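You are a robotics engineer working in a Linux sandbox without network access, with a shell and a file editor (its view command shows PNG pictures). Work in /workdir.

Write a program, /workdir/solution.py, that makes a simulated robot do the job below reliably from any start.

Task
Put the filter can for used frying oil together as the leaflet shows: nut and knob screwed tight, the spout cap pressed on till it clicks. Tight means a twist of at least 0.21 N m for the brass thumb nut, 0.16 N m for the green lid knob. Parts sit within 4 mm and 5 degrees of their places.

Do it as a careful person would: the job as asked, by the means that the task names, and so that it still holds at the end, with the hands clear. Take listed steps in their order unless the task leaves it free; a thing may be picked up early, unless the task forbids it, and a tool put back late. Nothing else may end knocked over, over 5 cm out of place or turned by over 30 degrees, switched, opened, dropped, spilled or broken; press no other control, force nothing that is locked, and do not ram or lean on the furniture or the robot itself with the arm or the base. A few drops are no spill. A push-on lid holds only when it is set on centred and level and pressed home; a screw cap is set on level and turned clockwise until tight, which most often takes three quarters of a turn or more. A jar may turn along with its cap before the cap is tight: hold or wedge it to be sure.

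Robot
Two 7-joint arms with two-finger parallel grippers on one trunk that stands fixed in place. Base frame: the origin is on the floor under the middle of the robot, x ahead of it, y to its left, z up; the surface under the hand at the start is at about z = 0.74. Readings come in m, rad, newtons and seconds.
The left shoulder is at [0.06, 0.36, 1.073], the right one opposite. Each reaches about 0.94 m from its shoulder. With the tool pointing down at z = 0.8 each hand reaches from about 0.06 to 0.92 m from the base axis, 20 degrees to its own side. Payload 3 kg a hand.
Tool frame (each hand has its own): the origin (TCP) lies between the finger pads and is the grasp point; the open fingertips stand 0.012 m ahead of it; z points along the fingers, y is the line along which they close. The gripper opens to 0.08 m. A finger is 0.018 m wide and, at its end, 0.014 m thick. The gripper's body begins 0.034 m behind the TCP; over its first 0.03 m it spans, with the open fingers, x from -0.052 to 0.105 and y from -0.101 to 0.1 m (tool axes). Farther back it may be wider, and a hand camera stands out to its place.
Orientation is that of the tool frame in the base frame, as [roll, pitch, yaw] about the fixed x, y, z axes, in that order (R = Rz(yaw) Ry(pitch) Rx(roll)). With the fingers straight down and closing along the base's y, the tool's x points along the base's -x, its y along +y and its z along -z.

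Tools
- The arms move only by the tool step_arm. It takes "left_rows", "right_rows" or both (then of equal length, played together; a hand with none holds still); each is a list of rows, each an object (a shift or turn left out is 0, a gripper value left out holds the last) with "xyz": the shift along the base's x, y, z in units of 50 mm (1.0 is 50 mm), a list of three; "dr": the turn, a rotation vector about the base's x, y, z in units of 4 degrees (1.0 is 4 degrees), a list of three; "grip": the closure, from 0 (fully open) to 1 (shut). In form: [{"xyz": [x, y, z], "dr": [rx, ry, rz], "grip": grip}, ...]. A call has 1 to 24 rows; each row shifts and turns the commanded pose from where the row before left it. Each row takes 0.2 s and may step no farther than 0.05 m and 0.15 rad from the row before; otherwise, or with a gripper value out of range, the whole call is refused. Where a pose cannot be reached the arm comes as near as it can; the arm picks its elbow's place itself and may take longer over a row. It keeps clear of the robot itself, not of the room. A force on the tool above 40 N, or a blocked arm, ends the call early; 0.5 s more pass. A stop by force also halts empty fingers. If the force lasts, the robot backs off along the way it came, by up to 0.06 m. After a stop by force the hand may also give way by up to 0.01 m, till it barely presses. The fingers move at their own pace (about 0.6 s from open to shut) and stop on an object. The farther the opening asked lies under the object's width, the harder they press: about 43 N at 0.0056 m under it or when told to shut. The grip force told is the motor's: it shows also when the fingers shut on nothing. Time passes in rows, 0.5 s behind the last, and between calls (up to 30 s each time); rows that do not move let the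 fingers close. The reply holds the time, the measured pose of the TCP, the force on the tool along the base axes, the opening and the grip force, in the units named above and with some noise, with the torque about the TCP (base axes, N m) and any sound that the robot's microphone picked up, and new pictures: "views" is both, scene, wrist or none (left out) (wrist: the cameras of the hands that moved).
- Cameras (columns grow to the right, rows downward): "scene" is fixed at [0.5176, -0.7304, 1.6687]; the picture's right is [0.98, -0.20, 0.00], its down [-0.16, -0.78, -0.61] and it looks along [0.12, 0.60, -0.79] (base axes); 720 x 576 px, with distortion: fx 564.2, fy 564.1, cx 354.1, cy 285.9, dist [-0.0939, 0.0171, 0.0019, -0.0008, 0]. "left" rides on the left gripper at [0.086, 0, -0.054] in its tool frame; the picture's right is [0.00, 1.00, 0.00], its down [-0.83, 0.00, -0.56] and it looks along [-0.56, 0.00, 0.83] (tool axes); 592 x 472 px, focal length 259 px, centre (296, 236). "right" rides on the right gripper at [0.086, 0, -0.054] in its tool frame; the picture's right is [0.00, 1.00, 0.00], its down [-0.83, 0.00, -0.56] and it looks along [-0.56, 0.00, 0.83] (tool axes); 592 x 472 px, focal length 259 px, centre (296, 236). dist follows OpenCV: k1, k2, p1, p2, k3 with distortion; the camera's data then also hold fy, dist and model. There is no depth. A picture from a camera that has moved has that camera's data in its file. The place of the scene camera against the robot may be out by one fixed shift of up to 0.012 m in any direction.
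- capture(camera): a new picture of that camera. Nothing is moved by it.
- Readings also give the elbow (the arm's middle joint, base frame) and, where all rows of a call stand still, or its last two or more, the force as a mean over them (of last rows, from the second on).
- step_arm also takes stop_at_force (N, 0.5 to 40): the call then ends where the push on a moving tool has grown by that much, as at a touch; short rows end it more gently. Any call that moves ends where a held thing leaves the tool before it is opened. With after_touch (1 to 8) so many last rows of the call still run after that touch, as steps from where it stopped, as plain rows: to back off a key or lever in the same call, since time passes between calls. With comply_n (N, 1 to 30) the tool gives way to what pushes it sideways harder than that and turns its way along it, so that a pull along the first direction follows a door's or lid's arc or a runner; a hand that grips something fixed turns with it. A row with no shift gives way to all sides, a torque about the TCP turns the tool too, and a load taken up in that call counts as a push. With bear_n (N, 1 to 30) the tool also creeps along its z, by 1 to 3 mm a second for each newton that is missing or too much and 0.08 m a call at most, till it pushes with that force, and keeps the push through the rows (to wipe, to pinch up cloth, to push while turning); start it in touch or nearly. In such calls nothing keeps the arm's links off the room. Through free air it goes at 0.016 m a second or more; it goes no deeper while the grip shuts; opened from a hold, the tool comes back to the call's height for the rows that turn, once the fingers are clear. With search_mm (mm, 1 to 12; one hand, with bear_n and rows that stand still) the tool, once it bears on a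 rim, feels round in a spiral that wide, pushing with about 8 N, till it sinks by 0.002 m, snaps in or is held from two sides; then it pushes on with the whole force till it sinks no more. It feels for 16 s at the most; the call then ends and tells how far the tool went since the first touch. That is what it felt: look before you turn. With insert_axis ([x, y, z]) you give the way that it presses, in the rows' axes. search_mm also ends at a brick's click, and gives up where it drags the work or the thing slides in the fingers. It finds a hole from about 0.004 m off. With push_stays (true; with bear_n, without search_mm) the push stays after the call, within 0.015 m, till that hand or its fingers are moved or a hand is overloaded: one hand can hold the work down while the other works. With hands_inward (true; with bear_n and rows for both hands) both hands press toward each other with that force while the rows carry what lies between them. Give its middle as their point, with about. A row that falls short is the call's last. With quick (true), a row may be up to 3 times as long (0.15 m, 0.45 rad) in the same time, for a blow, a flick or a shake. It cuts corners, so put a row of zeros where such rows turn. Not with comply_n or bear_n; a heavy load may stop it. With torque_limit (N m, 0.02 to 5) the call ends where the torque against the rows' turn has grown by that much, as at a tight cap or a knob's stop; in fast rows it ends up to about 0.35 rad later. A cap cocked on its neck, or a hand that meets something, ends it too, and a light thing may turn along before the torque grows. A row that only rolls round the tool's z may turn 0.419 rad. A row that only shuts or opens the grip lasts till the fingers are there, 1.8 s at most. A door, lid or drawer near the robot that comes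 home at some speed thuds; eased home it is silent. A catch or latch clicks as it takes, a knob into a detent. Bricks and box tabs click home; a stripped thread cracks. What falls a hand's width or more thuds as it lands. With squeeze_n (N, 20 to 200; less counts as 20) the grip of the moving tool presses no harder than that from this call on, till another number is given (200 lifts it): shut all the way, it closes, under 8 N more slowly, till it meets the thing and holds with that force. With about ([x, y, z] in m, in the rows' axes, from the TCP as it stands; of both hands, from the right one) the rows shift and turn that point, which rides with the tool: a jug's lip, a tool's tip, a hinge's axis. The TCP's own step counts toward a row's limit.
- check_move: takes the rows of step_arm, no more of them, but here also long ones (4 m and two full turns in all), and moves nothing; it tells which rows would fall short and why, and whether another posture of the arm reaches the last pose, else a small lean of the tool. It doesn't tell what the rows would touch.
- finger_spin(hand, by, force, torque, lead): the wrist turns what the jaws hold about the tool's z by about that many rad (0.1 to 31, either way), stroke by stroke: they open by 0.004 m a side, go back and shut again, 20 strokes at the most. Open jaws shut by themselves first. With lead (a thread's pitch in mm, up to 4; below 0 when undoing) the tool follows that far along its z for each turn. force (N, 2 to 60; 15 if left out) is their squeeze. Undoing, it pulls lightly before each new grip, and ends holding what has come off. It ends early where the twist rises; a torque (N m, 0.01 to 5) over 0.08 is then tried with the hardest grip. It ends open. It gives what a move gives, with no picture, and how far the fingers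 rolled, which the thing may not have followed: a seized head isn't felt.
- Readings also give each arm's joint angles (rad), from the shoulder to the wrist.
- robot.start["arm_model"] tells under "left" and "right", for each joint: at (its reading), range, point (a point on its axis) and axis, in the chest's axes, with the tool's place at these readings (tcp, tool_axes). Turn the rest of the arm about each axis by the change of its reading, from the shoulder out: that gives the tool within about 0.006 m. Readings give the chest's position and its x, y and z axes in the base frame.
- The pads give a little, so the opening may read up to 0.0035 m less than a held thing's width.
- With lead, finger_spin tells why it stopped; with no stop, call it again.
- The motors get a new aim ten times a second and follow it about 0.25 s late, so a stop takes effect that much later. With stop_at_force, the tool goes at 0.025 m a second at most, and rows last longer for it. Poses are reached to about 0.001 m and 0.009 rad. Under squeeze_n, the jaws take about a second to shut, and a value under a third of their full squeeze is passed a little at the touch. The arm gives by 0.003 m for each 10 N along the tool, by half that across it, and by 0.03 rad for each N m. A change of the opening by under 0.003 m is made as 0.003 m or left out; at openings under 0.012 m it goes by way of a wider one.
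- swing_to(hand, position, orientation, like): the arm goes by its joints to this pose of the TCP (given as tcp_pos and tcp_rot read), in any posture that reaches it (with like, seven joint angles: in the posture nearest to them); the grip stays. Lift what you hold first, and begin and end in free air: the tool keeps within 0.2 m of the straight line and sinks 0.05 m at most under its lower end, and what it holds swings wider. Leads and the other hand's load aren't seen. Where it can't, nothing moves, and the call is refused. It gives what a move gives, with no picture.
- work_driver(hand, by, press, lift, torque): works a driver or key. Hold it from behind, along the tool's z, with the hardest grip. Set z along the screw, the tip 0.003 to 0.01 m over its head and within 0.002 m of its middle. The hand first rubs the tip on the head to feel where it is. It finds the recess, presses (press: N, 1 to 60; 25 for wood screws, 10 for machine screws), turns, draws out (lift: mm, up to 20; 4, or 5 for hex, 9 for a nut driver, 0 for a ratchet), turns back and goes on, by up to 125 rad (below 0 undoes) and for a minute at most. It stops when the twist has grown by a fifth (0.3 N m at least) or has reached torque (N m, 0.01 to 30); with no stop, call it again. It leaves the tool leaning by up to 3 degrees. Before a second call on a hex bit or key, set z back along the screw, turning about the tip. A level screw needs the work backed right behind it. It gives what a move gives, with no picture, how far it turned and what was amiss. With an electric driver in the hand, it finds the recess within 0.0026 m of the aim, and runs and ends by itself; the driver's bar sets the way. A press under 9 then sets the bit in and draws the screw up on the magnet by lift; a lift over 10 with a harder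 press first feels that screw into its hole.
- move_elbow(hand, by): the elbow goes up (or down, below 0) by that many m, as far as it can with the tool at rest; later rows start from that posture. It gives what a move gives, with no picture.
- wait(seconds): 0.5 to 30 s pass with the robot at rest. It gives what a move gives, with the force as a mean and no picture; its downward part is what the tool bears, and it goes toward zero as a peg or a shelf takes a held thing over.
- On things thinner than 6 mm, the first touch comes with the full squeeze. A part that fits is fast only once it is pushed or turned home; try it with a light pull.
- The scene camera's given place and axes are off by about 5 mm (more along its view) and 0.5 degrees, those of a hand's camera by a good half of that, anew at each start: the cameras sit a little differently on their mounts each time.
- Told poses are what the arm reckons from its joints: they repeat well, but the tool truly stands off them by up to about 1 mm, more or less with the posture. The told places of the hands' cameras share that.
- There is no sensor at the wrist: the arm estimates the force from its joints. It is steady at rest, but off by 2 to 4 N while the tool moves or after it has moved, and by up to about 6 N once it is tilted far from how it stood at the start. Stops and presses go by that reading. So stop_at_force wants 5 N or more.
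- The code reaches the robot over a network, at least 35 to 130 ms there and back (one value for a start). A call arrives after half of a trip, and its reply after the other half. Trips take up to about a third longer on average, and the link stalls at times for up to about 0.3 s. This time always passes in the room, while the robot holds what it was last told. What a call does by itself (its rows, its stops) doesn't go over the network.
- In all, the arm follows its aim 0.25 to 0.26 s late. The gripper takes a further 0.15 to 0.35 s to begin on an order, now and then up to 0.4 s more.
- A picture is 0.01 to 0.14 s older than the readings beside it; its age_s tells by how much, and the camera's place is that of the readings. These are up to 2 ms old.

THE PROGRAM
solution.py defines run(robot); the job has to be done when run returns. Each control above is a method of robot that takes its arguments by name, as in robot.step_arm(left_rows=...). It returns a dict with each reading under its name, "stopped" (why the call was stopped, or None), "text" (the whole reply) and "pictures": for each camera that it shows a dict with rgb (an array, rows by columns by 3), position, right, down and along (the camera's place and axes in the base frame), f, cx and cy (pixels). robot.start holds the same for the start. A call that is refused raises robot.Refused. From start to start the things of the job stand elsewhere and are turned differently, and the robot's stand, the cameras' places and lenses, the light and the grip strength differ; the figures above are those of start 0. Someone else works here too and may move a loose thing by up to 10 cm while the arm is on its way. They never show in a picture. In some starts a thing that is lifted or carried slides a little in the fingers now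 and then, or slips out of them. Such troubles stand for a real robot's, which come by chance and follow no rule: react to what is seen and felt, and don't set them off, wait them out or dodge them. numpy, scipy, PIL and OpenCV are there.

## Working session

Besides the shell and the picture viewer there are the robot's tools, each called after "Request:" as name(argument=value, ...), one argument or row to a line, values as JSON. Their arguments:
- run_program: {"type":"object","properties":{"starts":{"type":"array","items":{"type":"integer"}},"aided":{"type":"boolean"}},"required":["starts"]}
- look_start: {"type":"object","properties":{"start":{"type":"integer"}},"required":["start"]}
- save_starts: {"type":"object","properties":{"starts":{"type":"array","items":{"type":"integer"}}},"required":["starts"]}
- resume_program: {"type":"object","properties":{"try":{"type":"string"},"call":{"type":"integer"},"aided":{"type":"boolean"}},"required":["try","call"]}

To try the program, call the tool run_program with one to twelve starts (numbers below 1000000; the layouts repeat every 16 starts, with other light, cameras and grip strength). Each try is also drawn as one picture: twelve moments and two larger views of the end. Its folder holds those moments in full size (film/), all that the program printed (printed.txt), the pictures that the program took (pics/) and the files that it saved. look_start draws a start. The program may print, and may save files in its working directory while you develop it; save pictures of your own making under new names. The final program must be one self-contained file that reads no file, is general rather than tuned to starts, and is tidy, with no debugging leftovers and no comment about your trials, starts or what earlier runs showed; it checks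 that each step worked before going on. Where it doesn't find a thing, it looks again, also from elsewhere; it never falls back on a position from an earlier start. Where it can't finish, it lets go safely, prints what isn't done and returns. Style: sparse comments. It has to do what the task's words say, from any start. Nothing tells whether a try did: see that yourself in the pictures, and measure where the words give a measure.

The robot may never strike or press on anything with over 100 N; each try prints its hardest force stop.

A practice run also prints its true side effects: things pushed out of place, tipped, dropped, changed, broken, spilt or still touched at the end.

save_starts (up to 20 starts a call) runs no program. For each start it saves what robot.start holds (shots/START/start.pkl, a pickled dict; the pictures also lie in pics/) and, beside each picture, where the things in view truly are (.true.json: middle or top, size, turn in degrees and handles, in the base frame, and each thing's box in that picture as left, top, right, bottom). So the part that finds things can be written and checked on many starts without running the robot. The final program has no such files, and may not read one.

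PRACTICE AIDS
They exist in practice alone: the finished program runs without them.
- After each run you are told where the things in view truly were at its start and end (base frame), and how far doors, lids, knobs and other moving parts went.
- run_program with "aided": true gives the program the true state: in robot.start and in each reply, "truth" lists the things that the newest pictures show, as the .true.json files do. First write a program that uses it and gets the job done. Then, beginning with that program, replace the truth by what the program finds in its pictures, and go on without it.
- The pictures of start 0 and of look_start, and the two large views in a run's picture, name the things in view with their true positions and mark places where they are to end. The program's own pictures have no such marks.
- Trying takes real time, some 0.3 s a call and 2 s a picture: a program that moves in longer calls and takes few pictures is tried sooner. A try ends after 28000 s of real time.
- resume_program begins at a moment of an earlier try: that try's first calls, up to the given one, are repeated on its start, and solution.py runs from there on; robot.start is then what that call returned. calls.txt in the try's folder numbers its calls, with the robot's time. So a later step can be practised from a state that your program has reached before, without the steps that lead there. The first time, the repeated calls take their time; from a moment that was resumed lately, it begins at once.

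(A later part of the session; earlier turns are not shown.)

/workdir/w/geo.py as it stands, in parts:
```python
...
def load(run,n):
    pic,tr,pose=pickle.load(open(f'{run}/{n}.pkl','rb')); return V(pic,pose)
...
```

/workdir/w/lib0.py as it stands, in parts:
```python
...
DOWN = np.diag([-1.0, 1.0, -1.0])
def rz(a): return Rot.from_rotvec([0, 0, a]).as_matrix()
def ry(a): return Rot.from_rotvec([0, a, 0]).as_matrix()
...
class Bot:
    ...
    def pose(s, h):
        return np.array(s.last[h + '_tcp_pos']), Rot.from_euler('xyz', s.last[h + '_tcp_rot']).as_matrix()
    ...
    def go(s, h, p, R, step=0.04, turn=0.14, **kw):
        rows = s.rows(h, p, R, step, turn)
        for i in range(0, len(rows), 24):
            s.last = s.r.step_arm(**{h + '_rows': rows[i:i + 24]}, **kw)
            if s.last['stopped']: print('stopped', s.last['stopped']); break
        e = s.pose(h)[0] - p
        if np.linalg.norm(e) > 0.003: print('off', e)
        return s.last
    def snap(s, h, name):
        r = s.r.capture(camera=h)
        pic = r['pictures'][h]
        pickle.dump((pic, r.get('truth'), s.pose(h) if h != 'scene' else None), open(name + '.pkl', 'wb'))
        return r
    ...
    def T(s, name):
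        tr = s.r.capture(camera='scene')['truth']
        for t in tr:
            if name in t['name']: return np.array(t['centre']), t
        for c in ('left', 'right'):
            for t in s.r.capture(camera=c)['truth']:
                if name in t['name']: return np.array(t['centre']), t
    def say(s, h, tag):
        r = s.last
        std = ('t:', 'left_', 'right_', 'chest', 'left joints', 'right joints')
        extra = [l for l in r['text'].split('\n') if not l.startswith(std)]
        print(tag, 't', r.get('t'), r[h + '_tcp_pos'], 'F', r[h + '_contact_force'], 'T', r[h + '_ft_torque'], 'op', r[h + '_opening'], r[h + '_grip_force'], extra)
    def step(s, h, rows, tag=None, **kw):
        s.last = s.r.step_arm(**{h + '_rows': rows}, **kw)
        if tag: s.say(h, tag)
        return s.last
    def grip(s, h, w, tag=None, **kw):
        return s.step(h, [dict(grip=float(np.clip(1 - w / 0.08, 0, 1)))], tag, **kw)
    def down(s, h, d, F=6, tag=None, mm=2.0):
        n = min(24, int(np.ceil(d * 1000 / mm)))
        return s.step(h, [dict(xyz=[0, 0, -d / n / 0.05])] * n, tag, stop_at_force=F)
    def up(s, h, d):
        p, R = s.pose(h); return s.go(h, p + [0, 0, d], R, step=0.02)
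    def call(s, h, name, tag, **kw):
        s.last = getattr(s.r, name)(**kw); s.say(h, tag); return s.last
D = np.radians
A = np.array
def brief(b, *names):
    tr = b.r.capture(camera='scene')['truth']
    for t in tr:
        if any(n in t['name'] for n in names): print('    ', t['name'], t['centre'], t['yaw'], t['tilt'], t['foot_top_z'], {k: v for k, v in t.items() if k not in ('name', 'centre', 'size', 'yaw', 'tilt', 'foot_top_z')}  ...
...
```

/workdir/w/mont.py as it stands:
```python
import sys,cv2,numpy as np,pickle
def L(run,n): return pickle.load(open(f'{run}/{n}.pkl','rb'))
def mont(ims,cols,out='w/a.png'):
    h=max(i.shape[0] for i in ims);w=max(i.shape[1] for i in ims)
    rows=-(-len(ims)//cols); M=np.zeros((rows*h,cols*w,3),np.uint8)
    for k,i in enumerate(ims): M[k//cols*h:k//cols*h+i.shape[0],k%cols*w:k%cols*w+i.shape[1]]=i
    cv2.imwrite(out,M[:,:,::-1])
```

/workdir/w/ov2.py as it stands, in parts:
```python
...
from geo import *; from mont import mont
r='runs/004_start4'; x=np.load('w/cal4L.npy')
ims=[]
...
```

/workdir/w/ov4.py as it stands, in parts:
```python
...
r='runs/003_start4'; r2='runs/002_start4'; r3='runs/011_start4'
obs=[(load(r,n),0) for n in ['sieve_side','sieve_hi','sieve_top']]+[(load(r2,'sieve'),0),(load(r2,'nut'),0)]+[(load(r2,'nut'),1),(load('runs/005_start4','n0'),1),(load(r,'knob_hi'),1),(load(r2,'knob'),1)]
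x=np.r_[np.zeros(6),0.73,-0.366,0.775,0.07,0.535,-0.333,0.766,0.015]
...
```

```bash
cd /workdir; cut -c1-130 runs/013_start4/printed.txt | sed 's/{.*}//' | head -48; grep -n wait runs/013_start4/calls.txt; tail -1 runs/013_start4/calls.txt
```

```text
--- 12 19 grip t 313.7 [0.7298, -0.423, 0.7674] F [-1.5, -2.2, 1.2] T [0.28, -0.07, -0.06] op 0.0043 35.9 []
     mesh sieve [0.729, -0.364, 0.932] 4.0 0 [0.918, 0.946] 
     filter bowl [0.663, -0.033, 0.86] 108.0 0 [0.82, 0.9] 
     mesh sieve [0.663, -0.034, 0.932] 4.0 0 [0.918, 0.946] 
sieve set t 322.3 [0.6639, -0.0928, 0.9141] F [-0.2, -1.7, 2.2] T [0.09, 0.03, 0.04] op 0.0043 35.5 ["stopped in row 14 (right han
     filter bowl [0.663, -0.033, 0.86] 108.0 0 [0.82, 0.9] 
     mesh sieve [0.663, -0.033, 0.908] 4.0 1 [0.894, 0.923] 
open t 324.2 [0.6638, -0.0927, 0.9147] F [-0.5, -1.6, 1.4] T [0.14, 0.01, 0.03] op 0.0363 0.1 []
     filter bowl [0.663, -0.033, 0.86] 108.0 0 [0.82, 0.9] 
     mesh sieve [0.663, -0.034, 0.889] 4.0 0 [0.876, 0.903] 
     filter bowl [0.663, -0.033, 0.86] 108.0 0 [0.82, 0.9] 
     mesh sieve [0.663, -0.034, 0.889] 4.0 0 [0.876, 0.903] 
lid down t 336.5 [0.5202, 0.2082, 0.7761] F [-0.9, -1.2, 1.2] T [-0.16, 0.04, 0.14] op 0.045 0.2 ["stopped in row 15 (left hand): 
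grip t 338.9 [0.5205, 0.2082, 0.7773] F [-1.7, -0.9, 0.9] T [-0.21, 0.06, 0.01] op 0.0248 36.1 []
     oil can lid [0.52, 0.208, 0.967] 164.0 0 [0.948, 0.985] 
lid set t 348.6 [0.6638, -0.0324, 0.9251] F [-1.0, -1.3, 1.3] T [-0.18, -0.12, 0.14] op 0.0251 36.2 ["stopped in row 20 (left hand
     filter bowl [0.663, -0.033, 0.86] 108.0 0 [0.82, 0.9] 
     mesh sieve [0.663, -0.033, 0.889] 4.0 0 [0.876, 0.903] 
     oil can lid [0.664, -0.032, 0.914] 164.0 0 [0.896, 0.933] 
open t 350.0 [0.6638, -0.0324, 0.9251] F [-1.2, -1.3, 1.3] T [-0.17, -0.11, 0.12] op 0.045 0.0 []
     filter bowl [0.663, -0.033, 0.86] 108.0 0 [0.82, 0.9] 
     mesh sieve [0.663, -0.033, 0.889] 4.0 0 [0.876, 0.903] 
     oil can lid [0.664, -0.032, 0.914] 164.0 0 [0.896, 0.933] 
knob down t 363.2 [0.5777, -0.4512, 0.7644] F [-0.4, -1.8, 0.6] T [0.21, -0.04, -0.04] op 0.0555 0.0 []
grip t 364.4 [0.5777, -0.4512, 0.7644] F [-0.3, -1.8, 0.6] T [0.22, -0.03, -0.04] op 0.0307 36.0 []
     green lid knob [0.577, -0.452, 0.985] 129.0 0 [0.969, 1.0] 
knob set t 374.9 [0.6641, -0.032, 0.9494] F [-0.6, -0.4, 1.8] T [0.1, 0.02, 0.0] op 0.0307 36.1 ["stopped in row 21 (right hand): 
     oil can lid [0.664, -0.032, 0.914] 164.0 0 [0.896, 0.933] 
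     green lid knob [0.664, -0.032, 0.94] 129.0 0 [0.925, 0.955] 
MARK t 376.1 [0.6641, -0.032, 0.9494] F [-0.6, -0.3, 1.6] T [0.1, 0.04, 0.0] op 0.0307 36.0 []
     oil can lid [0.664, -0.032, 0.914] 164.0 0 [0.896, 0.933] 
     green lid knob [0.664, -0.032, 0.94] 129.0 0 [0.925, 0.955] 
0 [0.6585, -0.0214, 0.9493] [0.1, -2.6, 4.3] twist 0.0 ['stops so far: 1, the hardest at 49 N', 'stopped in row 23 (right hand): t
     cream oil can [0.662, -0.033, 0.795] -89.0 0 [0.74, 0.85] 
     oil can lid [0.661, -0.029, 0.914] 161.0 0 [0.896, 0.933] 
     green lid knob [0.661, -0.029, 0.94] -106.0 0 [0.925, 0.955] 
1 [0.6637, -0.0314, 0.9448] [-1.3, -2.5, 2.6] twist -0.06 ['stops so far: 2, the hardest at 53 N', 'stopped in row 24 (right hand)
     cream oil can [0.663, -0.032, 0.795] -90.0 0 [0.74, 0.85] 
     oil can lid [0.662, -0.034, 0.914] 161.0 0 [0.896, 0.933] 
     green lid knob [0.662, -0.034, 0.939] 8.0 0 [0.924, 0.954] 
2 [0.6632, -0.0317, 0.9459] [0.7, 0.4, 3.5] twist -0.04 ['stops so far: 2, the hardest at 53 N']
     cream oil can [0.663, -0.032, 0.795] -90.0 0 [0.74, 0.85] 
     oil can lid [0.664, -0.032, 0.914] 162.0 0 [0.896, 0.933] 
     green lid knob [0.664, -0.032, 0.938] 112.0 0 [0.923, 0.953] 
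3 [0.6644, -0.0316, 0.9463] [-3.0, -1.7, 10.3] twist -0.01 ['stops so far: 2, the hardest at 53 N']
     cream oil can [0.663, -0.032, 0.795] -90.0 0 [0.74, 0.85] 
     oil can lid [0.664, -0.032, 0.914] 162.0 0 [0.896, 0.933] 
     green lid knob [0.664, -0.032, 0.937] -142.0 0 [0.922, 0.952] 
11:11 15.9 s wait
37:37 42.0 s wait
69:69 74.4 s wait
79:79 207.5 s wait
180:180 376.1 s wait
230 481.2 s step_arm
```

```bash
cd /workdir; cp w/lib0.py solution.py; cat >> solution.py <<'EOF'

def run(robot):
    b = Bot(robot); h = 'right'
    print(b.last['right_joint angles'], b.last['right_tcp_rot'])
    b.up(h, 0.06); b.go(h, [0.6, -0.2, 1.05], DOWN); b.go(h, [0.45, -0.4, 1.05], DOWN)
    h = 'left'
    R = ry(D(-20)) @ DOWN
    K, _ = b.T('cap'); b.go(h, K + [-0.05, 0, 0.25], R); b.go(h, K - R[:, 2] * 0.08, R); b.grip(h, 0.045)
    K, _ = b.T('cap'); b.snap(h, 'c0')
    b.go(h, K + [0, 0, 0.003] - R[:, 2] * 0.006, R, step=0.004, stop_at_force=6); b.say(h, 'down')
    b.grip(h, 0, 'grip'); b.up(h, 0.2); brief(b, 'cap'); b.snap(h, 'c1')
    C, t = b.T('cream'); a = D(t['yaw']); d = -A([np.cos(a), np.sin(a), 0]); S = C + d * 0.1068
    R2 = rz(a) @ R
    p, _ = b.pose(h)
    b.go(h, [0.5, 0.15, 1.0], R); b.go(h, [S[0], S[1] + 0.05, 0.95], R2)
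    K, _ = b.T('cap'); p, _ = b.pose(h); print(K, p, S, b.last['left_joint angles'])
    b.go(h, p + A([S[0], S[1], 0.875]) - K, R2, step=0.02); b.snap(h, 'c2'); brief(b, 'cap')
    h = 'right'
    Kn, _ = b.T('knob'); Rr = rz(D(90)) @ DOWN
    b.grip(h, 0)
    b.go(h, [Kn[0], Kn[1] - 0.1, 1.0], Rr); b.go(h, [Kn[0], Kn[1], 0.98], Rr); b.down(h, 0.03, 6, 'hold')
    b.step(h, [dict()] * 3, 'hold', bear_n=15, push_stays=True)
    h = 'left'
    b.call(h, 'wait', 'MARK', seconds=0.5)
    b.down(h, 0.03, 5, 'touch'); brief(b, 'cap', 'cream'); b.snap(h, 'c3')
    for k in range(8):
        b.step(h, [dict(xyz=[0, 0, -0.015])] * 2, 'press'); print(b.last['right_contact_force']); brief(b, 'cap')
        if b.last['left_contact_force'][2] > 28: break
    b.snap(h, 'c4'); print(b.last['text'])
EOF
```

```text
(no output)
```

Request:
resume_program(
  try="runs/013_start4",
  call=230,
  aided=true,
)

```text
start 4: the program ran to its end; ended at 536 s after 50 calls; force stops 2, the hardest at 53 N; side effects: op knob is still touched; op cap is still touched; picture: runs/014_start4/film.png
truly, at the start (base frame, m): cream oil can middle [0.661, -0.034, 0.795], turned -87.0 degrees; filter bowl middle [0.773, 0.249, 0.788], turned 44.0 degrees; filter cartridge middle [0.494, -0.078, 0.754], turned 89.0 degrees; mesh sieve middle [0.73, -0.366, 0.761], turned 3.0 degrees; oil can lid middle [0.52, 0.208, 0.766], turned 164.0 degrees; brass thumb nut middle [0.535, -0.333, 0.757], turned 90.0 degrees; green lid knob middle [0.577, -0.451, 0.755], turned 129.0 degrees; spout cap middle [0.564, -0.1, 0.749], turned -159.0 degrees; green drying board middle [0.626, 0.215, 0.744], turned -89.0 degrees; purple drying board middle [0.655, -0.278, 0.744], turned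 -90.0 degrees; filter can leaflet middle [0.924, -0.316, 0.873], turned -92.0 degrees
truly, at the end (base frame, m): cream oil can middle [0.663, -0.032, 0.795], turned -90.0 degrees; filter bowl middle [0.664, -0.031, 0.86], turned 67.0 degrees; mesh sieve middle [0.666, -0.031, 0.89], turned -142.0 degrees; oil can lid middle [0.666, -0.031, 0.915], turned 107.0 degrees; green lid knob middle [0.666, -0.03, 0.937], turned 72.0 degrees; spout cap middle [0.664, 0.075, 0.845], turned 112.0 degrees; green drying board middle [0.626, 0.215, 0.744], turned -89.0 degrees; purple drying board middle [0.655, -0.278, 0.744], turned -90.0 degrees; filter can leaflet middle [0.924, -0.316, 0.873], turned -92.0 degrees; whiting steak middle [0.948, 0.412, 0.757], turned 98.0 degrees
 the hardest at 53 N']
[-3.7, -2.6, 15.4]
     spout cap [0.663, 0.074, 0.846] 111.0 0 [0.837, 0.855] 
press t 529.5 [0.6635, 0.0771, 0.8536] F [-2.9, -0.9, 6.1] T [-0.03, -0.14, 0.34] op 0.0211 35.9 ['stops so far: 2, the hardest at 53 N']
[-3.2, -2.6, 15.2]
     spout cap [0.663, 0.074, 0.846] 111.0 0 [0.837, 0.855] 
press t 530.6 [0.6634, 0.0772, 0.8535] F [-2.4, -1.7, 9.4] T [-0.06, -0.13, 0.32] op 0.0211 36.0 ['stops so far: 2, the hardest at 53 N']
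[-3.0, -2.4, 15.0]
     spout cap [0.663, 0.074, 0.846] 111.0 0 [0.837, 0.855] 
press t 531.6 [0.6639, 0.077, 0.8526] F [-3.6, -0.6, 9.1] T [0.02, -0.17, 0.41] op 0.0211 35.9 ['heard: snap', 'stops so far: 2, the hardest at 53 N']
[-2.5, -1.9, 14.4]
     spout cap [0.664, 0.074, 0.845] 111.0 0 [0.836, 0.854] 
press t 532.6 [0.6639, 0.077, 0.8525] F [-4.7, -1.4, 14.7] T [-0.07, -0.21, 0.39] op 0.0211 36.0 ['stops so far: 2, the hardest at 53 N']
[-1.6, -2.3, 15.1]
     spout cap [0.664, 0.074, 0.845] 111.0 0 [0.836, 0.854] 
press t 533.6 [0.664, 0.0771, 0.8525] F [-5.6, -0.8, 17.0] T [-0.04, -0.15, 0.37] op 0.0211 36.0 ['stops so far: 2, the hardest at 53 N']
[-1.6, -1.2, 14.6]
     spout cap [0.664, 0.075, 0.845] 111.0 0 [0.836, 0.854] 
press t 534.6 [0.6641, 0.077, 0.8525] F [-6.7, -0.9, 19.2] T [-0.05, -0.14, 0.37] op 0.0211 35.5 ['stops so far: 2, the hardest at 53 N']
[-1.7, -0.2, 14.1]
     spout cap [0.664, 0.075, 0.845] 112.0 0 [0.836, 0.854] 
press t 535.6 [0.6641, 0.077, 0.8524] F [-7.9, -0.3, 22.7] T [-0.06, -0.12, 0.39] op 0.0211 36.4 ['stops so far: 2, the hardest at 53 N']
[-1.4, 0.1, 13.9]
     spout cap [0.664, 0.075, 0.845] 112.0 0 [0.836, 0.854] 
t: 535.6
left_tcp_pos: [0.6641, 0.077, 0.8524]
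left_tcp_rot: [3.134, 0.36, 1.569]
left_contact_force: [-7.9, -0.3, 22.7]
left_ft_torque: [-0.06, -0.12, 0.39]
left_opening: 0.0211
left_grip_force: 36.4
left_joint angles: [0.216, 0.611, 0.192, 1.847, 0.405, 0.593, -1.531]
left_elbow: [0.298, 0.2911, 1.2851]
right_tcp_pos: [0.6664, -0.0301, 0.9647]
right_tcp_rot: [-3.133, 0.005, -1.572]
right_contact_force: [-1.4, 0.1, 13.9]
right_still pressing with: 15
right_ft_torque: [-0.03, 0.07, -0.07]
right_opening: 0.0
right_grip_force: 23.9
right_joint angles: [0.538, 0.532, -0.049, 1.597, 0.031, 1.004, -1.089]
right_elbow: [0.261, -0.2449, 1.303]
left joints allow a turn about the tool's z of: [2.967, -1.92]
chest position: [-0.0008, -0.0002, 1.0729]
chest axes: [[1.0, 0.0, 0.0009], [0.0, 1.0, 0.0], [-0.0009, 0.0, 1.0]]
stops so far: 2, the hardest at 53 N
```

```bash
cd /workdir; cut -c1-190 runs/014_start4/printed.txt | head -30; python3 -c "
import sys; sys.path.insert(0,'w')
from mont import *
r='runs/014_start4'
mont([L(r,n)[0]['rgb'][150:,100:500] for n in ['c0','c1','c2','c3','c4']]+[cv2.imread(r+'/film/'+sorted(__import__('os').listdir(r+'/film'))[-1])[::2,::2,::-1]],3)
"
```

```text
[1.426, 1.349, -1.557, 1.529, 1.353, 1.564, 2.073] [3.14, -0.005, 0.968]
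down t 499.7 [0.5617, -0.0993, 0.7571] F [-1.5, 0.1, -0.2] T [-0.23, -0.16, 0.19] op 0.045 0.0 ['stops so far: 2, the hardest at 53 N']
grip t 501.5 [0.5617, -0.0992, 0.7567] F [-1.1, 0.2, -0.3] T [-0.23, -0.13, 0.18] op 0.0211 35.8 ['stops so far: 2, the hardest at 53 N']
     spout cap [0.564, -0.099, 0.949] -159.0 0 [0.94, 0.958] 
[0.663 0.123 0.943] [0.6635 0.1253 0.9508] [0.663  0.0748 0.795 ] [0.176, 0.394, 0.145, 1.895, 0.389, 0.789, -1.529]
     spout cap [0.663, 0.074, 0.874] 111.0 0 [0.865, 0.883] 
hold t 521.5 [0.666, -0.0309, 0.9647] F [-1.1, -0.5, 2.7] T [0.03, -0.04, -0.04] op 0.0 23.6 ['stops so far: 2, the hardest at 53 N', "stopped in row 11 (right hand): the force on the tool c
hold t 522.7 [0.6664, -0.0309, 0.9646] F [-5.6, -1.9, 14.9] T [-0.01, 0.12, -0.05] op 0.0 23.4 ['stops so far: 2, the hardest at 53 N']
MARK t 523.7 [0.663, 0.0771, 0.8819] F [-1.8, -1.5, -0.4] T [-0.06, -0.09, -0.02] op 0.0211 36.0 ['stops so far: 2, the hardest at 53 N']
touch t 527.5 [0.6634, 0.0771, 0.8538] F [-1.4, -1.2, 1.1] T [-0.03, -0.16, 0.34] op 0.0211 35.9 ['stops so far: 2, the hardest at 53 N', "stopped in row 15 (left hand): the force on the too
     cream oil can [0.663, -0.032, 0.795] -90.0 0 [0.74, 0.85] 
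     spout cap [0.663, 0.074, 0.846] 111.0 0 [0.837, 0.855] 
press t 528.5 [0.6632, 0.0771, 0.8537] F [-0.5, -2.1, 3.6] T [-0.05, -0.19, 0.35] op 0.0211 36.1 ['stops so far: 2, the hardest at 53 N']
[-3.7, -2.6, 15.4]
     spout cap [0.663, 0.074, 0.846] 111.0 0 [0.837, 0.855] 
press t 529.5 [0.6635, 0.0771, 0.8536] F [-2.9, -0.9, 6.1] T [-0.03, -0.14, 0.34] op 0.0211 35.9 ['stops so far: 2, the hardest at 53 N']
[-3.2, -2.6, 15.2]
     spout cap [0.663, 0.074, 0.846] 111.0 0 [0.837, 0.855] 
press t 530.6 [0.6634, 0.0772, 0.8535] F [-2.4, -1.7, 9.4] T [-0.06, -0.13, 0.32] op 0.0211 36.0 ['stops so far: 2, the hardest at 53 N']
[-3.0, -2.4, 15.0]
     spout cap [0.663, 0.074, 0.846] 111.0 0 [0.837, 0.855] 
press t 531.6 [0.6639, 0.077, 0.8526] F [-3.6, -0.6, 9.1] T [0.02, -0.17, 0.41] op 0.0211 35.9 ['heard: snap', 'stops so far: 2, the hardest at 53 N']
[-2.5, -1.9, 14.4]
     spout cap [0.664, 0.074, 0.845] 111.0 0 [0.836, 0.854] 
press t 532.6 [0.6639, 0.077, 0.8525] F [-4.7, -1.4, 14.7] T [-0.07, -0.21, 0.39] op 0.0211 36.0 ['stops so far: 2, the hardest at 53 N']
[-1.6, -2.3, 15.1]
     spout cap [0.664, 0.074, 0.845] 111.0 0 [0.836, 0.854] 
press t 533.6 [0.664, 0.0771, 0.8525] F [-5.6, -0.8, 17.0] T [-0.04, -0.15, 0.37] op 0.0211 36.0 ['stops so far: 2, the hardest at 53 N']
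[-1.6, -1.2, 14.6]
     spout cap [0.664, 0.075, 0.845] 111.0 0 [0.836, 0.854] 
```

View /workdir/w/a.png

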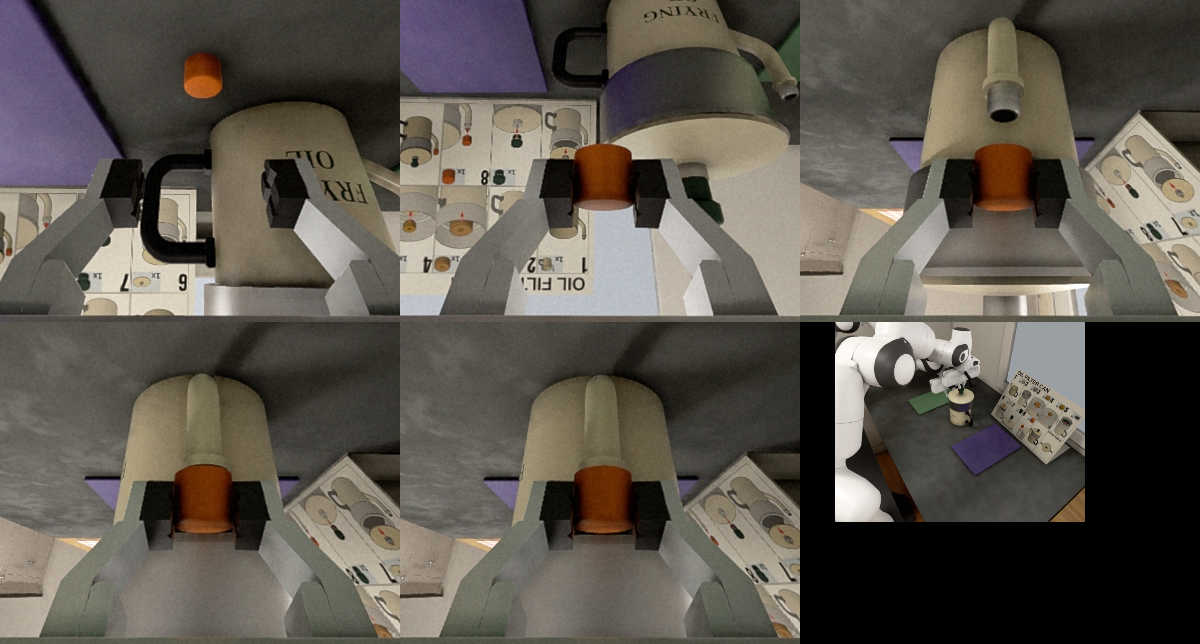

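```bash
cd /workdir
cat > w/fz.py <<'EOF'
import sys; sys.path.insert(0,'w')
from geo import *; from mont import mont
ims=[]
for r,n,u0 in [('runs/004_start4','shut',290),('runs/004_start4','half',340),('runs/005_start4','c0',390)]:
    v=load(r,n); im=cv2.resize(v.rgb[305:472,u0:u0+130],None,fx=4.5,fy=4.5,interpolation=cv2.INTER_CUBIC)
    for k in range(0,130,10): cv2.line(im,(int((k+.5)*4.5),0),(int((k+.5)*4.5),12),(255,0,0)); cv2.putText(im,str(u0+k),(int((k+.5)*4.5)-10,24),0,.35,(255,255,0))
    for k in range(5,167,10):
        cv2.putText(im,str(305+k),(0,int((k+.5)*4.5)+3),0,.35,(255,255,0))
        for j in range(10,130,10): cv2.circle(im,(int((j+.5)*4.5),int((k+.5)*4.5)),1,(255,0,0),-1)
    ims.append(im)
mont(ims,3)
EOF
python3 w/fz.py; cp w/lib0.py solution.py; cat >> solution.py <<'EOF'

def run(robot):
    b = Bot(robot)
    for h, s in (('left', 1), ('right', -1)):
        b.go(h, [0.5, 0.3 * s, 1.05], ry(D(25)) @ DOWN)
    for k, w in enumerate((0.08, 0.04, 0.0)):
        g = 1 - w / 0.08
        robot.step_arm(left_rows=[dict(grip=g)], right_rows=[dict(grip=g)])
        r = robot.step_arm(left_rows=[dict()], right_rows=[dict()], views='wrist')
        pickle.dump(dict(r), open(f'fing{k}.pkl', 'wb'))
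EOF
```

```text
(no output)
```

View /workdir/w/a.png

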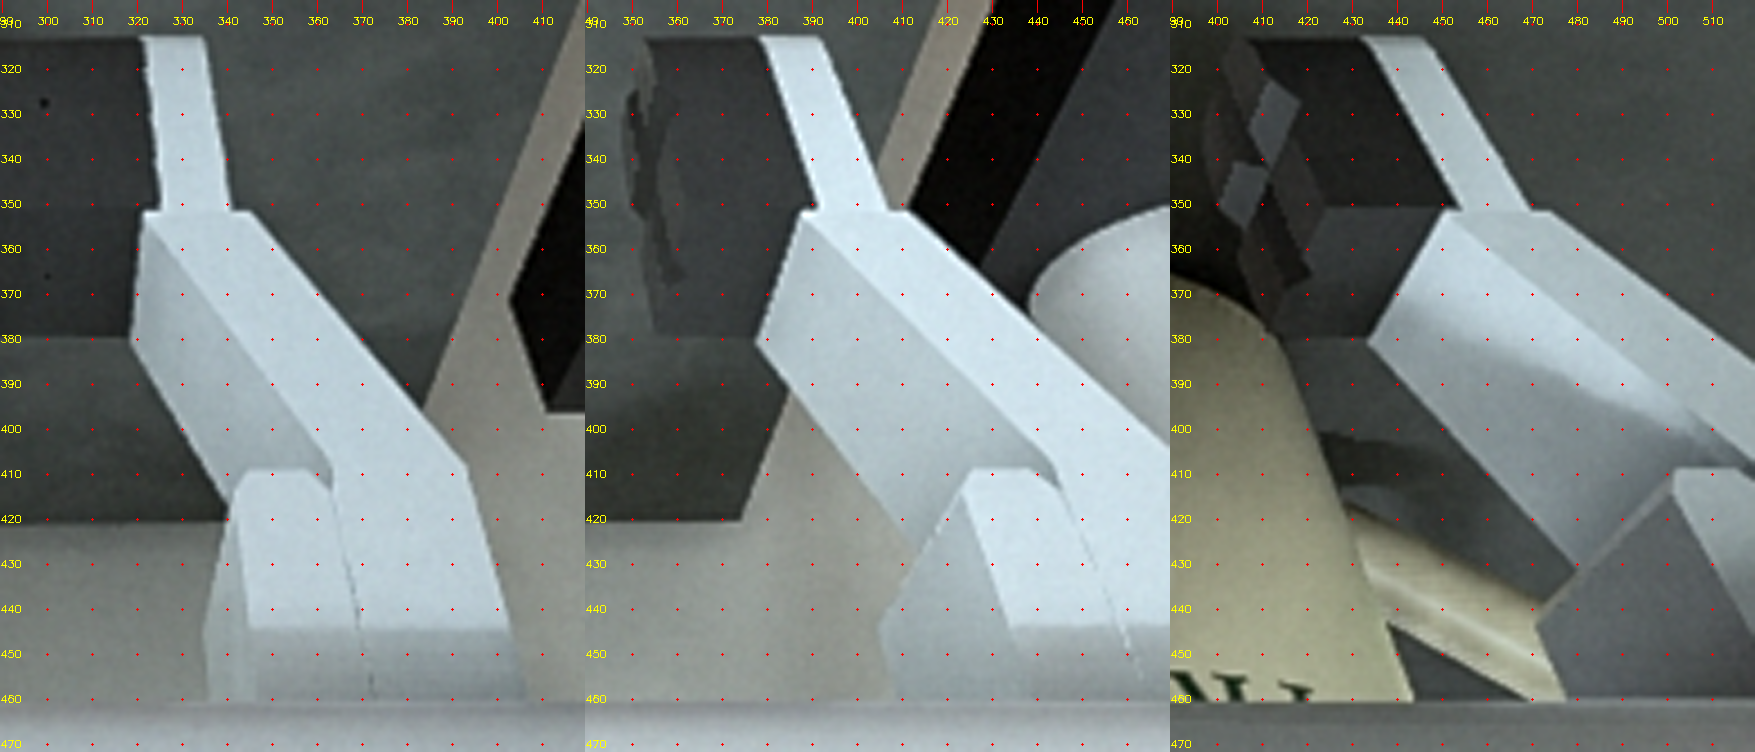

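Request:
run_program(
  starts=[4,0,1],
  aided=true,
)

```text
start 4: the program ran to its end; ended at 9 s after 8 calls; force stops 0; side effects: none; picture: runs/015_start4/film.png
truly, at the start (base frame, m): cream oil can middle [0.661, -0.034, 0.795], turned -87.0 degrees; filter bowl middle [0.773, 0.249, 0.788], turned 44.0 degrees; filter cartridge middle [0.494, -0.078, 0.754], turned 89.0 degrees; mesh sieve middle [0.73, -0.366, 0.761], turned 3.0 degrees; oil can lid middle [0.52, 0.208, 0.766], turned 164.0 degrees; brass thumb nut middle [0.535, -0.333, 0.757], turned 90.0 degrees; green lid knob middle [0.577, -0.451, 0.755], turned 129.0 degrees; spout cap middle [0.564, -0.1, 0.749], turned -159.0 degrees; green drying board middle [0.626, 0.215, 0.744], turned -89.0 degrees; purple drying board middle [0.655, -0.278, 0.744], turned -90.0 degrees; filter can leaflet middle [0.924, -0.316, 0.873], turned -92.0 degrees
truly, at the end (base frame, m): cream oil can middle [0.661, -0.034, 0.795], turned -87.0 degrees; filter bowl middle [0.773, 0.249, 0.788], turned 44.0 degrees; filter cartridge middle [0.494, -0.078, 0.754], turned 89.0 degrees; mesh sieve middle [0.73, -0.366, 0.761], turned 3.0 degrees; oil can lid middle [0.52, 0.208, 0.766], turned 164.0 degrees; brass thumb nut middle [0.535, -0.333, 0.757], turned 90.0 degrees; green lid knob middle [0.577, -0.451, 0.755], turned 129.0 degrees; spout cap middle [0.564, -0.1, 0.749], turned -159.0 degrees; green drying board middle [0.626, 0.215, 0.744], turned -89.0 degrees; purple drying board middle [0.655, -0.278, 0.744], turned -90.0 degrees

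start 0: the program ran to its end; ended at 9 s after 8 calls; force stops 0; side effects: none; picture: runs/015_start0/film.png
truly, at the start (base frame, m): cream oil can middle [0.743, -0.071, 0.795], turned -77.0 degrees; filter bowl middle [0.904, 0.17, 0.788], turned -109.0 degrees; filter cartridge middle [0.54, -0.184, 0.754], turned -167.0 degrees; mesh sieve middle [0.819, -0.338, 0.761], turned 89.0 degrees; oil can lid middle [0.594, 0.2, 0.764], turned 18.0 degrees; brass thumb nut middle [0.621, -0.39, 0.757], turned 89.0 degrees; green lid knob middle [0.489, -0.324, 0.755], turned 9.0 degrees; spout cap middle [0.883, -0.121, 0.749], turned 72.0 degrees; purple drying board middle [0.741, -0.337, 0.744], turned -91.0 degrees; green drying board middle [0.76, 0.162, 0.744], turned -90.0 degrees
truly, at the end (base frame, m): cream oil can middle [0.743, -0.071, 0.795], turned -77.0 degrees; filter bowl middle [0.904, 0.17, 0.788], turned -109.0 degrees; filter cartridge middle [0.54, -0.184, 0.754], turned -167.0 degrees; mesh sieve middle [0.819, -0.338, 0.761], turned 89.0 degrees; oil can lid middle [0.594, 0.2, 0.764], turned 18.0 degrees; brass thumb nut middle [0.621, -0.39, 0.757], turned 89.0 degrees; green lid knob middle [0.489, -0.324, 0.755], turned 9.0 degrees; spout cap middle [0.883, -0.121, 0.749], turned 72.0 degrees; purple drying board middle [0.741, -0.337, 0.744], turned -91.0 degrees; green drying board middle [0.76, 0.162, 0.744], turned -90.0 degrees

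start 1: the program ran to its end; ended at 9 s after 8 calls; force stops 0; side effects: none; picture: runs/015_start1/film.png
truly, at the start (base frame, m): cream oil can middle [0.664, 0.018, 0.795], turned -87.0 degrees; filter bowl middle [0.754, 0.272, 0.788], turned 95.0 degrees; filter cartridge middle [0.486, -0.157, 0.759], turned 34.0 degrees; mesh sieve middle [0.731, -0.246, 0.761], turned 87.0 degrees; oil can lid middle [0.459, 0.267, 0.764], turned -162.0 degrees; brass thumb nut middle [0.531, -0.291, 0.757], turned 87.0 degrees; green lid knob middle [0.622, -0.242, 0.763], turned -51.0 degrees; spout cap middle [0.792, -0.019, 0.749], turned 157.0 degrees; green drying board middle [0.63, 0.268, 0.744], turned -95.0 degrees; purple drying board middle [0.653, -0.242, 0.744], turned -93.0 degrees
truly, at the end (base frame, m): cream oil can middle [0.664, 0.018, 0.795], turned -87.0 degrees; filter bowl middle [0.754, 0.272, 0.788], turned 95.0 degrees; filter cartridge middle [0.486, -0.157, 0.759], turned 34.0 degrees; mesh sieve middle [0.731, -0.246, 0.761], turned 87.0 degrees; oil can lid middle [0.459, 0.267, 0.764], turned -162.0 degrees; brass thumb nut middle [0.531, -0.291, 0.757], turned 87.0 degrees; green lid knob middle [0.622, -0.242, 0.763], turned -51.0 degrees; spout cap middle [0.792, -0.019, 0.749], turned 157.0 degrees; green drying board middle [0.63, 0.268, 0.744], turned -95.0 degrees; purple drying board middle [0.653, -0.242, 0.744], turned -93.0 degrees
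```

Request:
save_starts(
  starts=[16,17,18,19,20,21,22,23,24,25,26,27,28,29,30,31,32,33,34,35],
)

```text
shots/16: start.pkl, pics/000_scene.true.json, pics/000_right.true.json, pics/000_left.true.json
shots/17: start.pkl, pics/000_scene.true.json, pics/000_right.true.json, pics/000_left.true.json
shots/18: start.pkl, pics/000_scene.true.json, pics/000_right.true.json, pics/000_left.true.json
shots/19: start.pkl, pics/000_scene.true.json, pics/000_right.true.json, pics/000_left.true.json
shots/20: start.pkl, pics/000_scene.true.json, pics/000_right.true.json, pics/000_left.true.json
shots/21: start.pkl, pics/000_scene.true.json, pics/000_right.true.json, pics/000_left.true.json
shots/22: start.pkl, pics/000_scene.true.json, pics/000_right.true.json, pics/000_left.true.json
shots/23: start.pkl, pics/000_scene.true.json, pics/000_right.true.json, pics/000_left.true.json
shots/24: start.pkl, pics/000_scene.true.json, pics/000_right.true.json, pics/000_left.true.json
shots/25: start.pkl, pics/000_scene.true.json, pics/000_right.true.json, pics/000_left.true.json
shots/26: start.pkl, pics/000_scene.true.json, pics/000_right.true.json, pics/000_left.true.json
shots/27: start.pkl, pics/000_scene.true.json, pics/000_right.true.json, pics/000_left.true.json
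shots/28: start.pkl, pics/000_scene.true.json, pics/000_right.true.json, pics/000_left.true.json
shots/29: start.pkl, pics/000_scene.true.json, pics/000_right.true.json, pics/000_left.true.json
shots/30: start.pkl, pics/000_scene.true.json, pics/000_right.true.json, pics/000_left.true.json
shots/31: start.pkl, pics/000_scene.true.json, pics/000_right.true.json, pics/000_left.true.json
shots/32: start.pkl, pics/000_scene.true.json, pics/000_right.true.json, pics/000_left.true.json
shots/33: start.pkl, pics/000_scene.true.json, pics/000_right.true.json, pics/000_left.true.json
shots/34: start.pkl, pics/000_scene.true.json, pics/000_right.true.json, pics/000_left.true.json
shots/35: start.pkl, pics/000_scene.true.json, pics/000_right.true.json, pics/000_left.true.json
```

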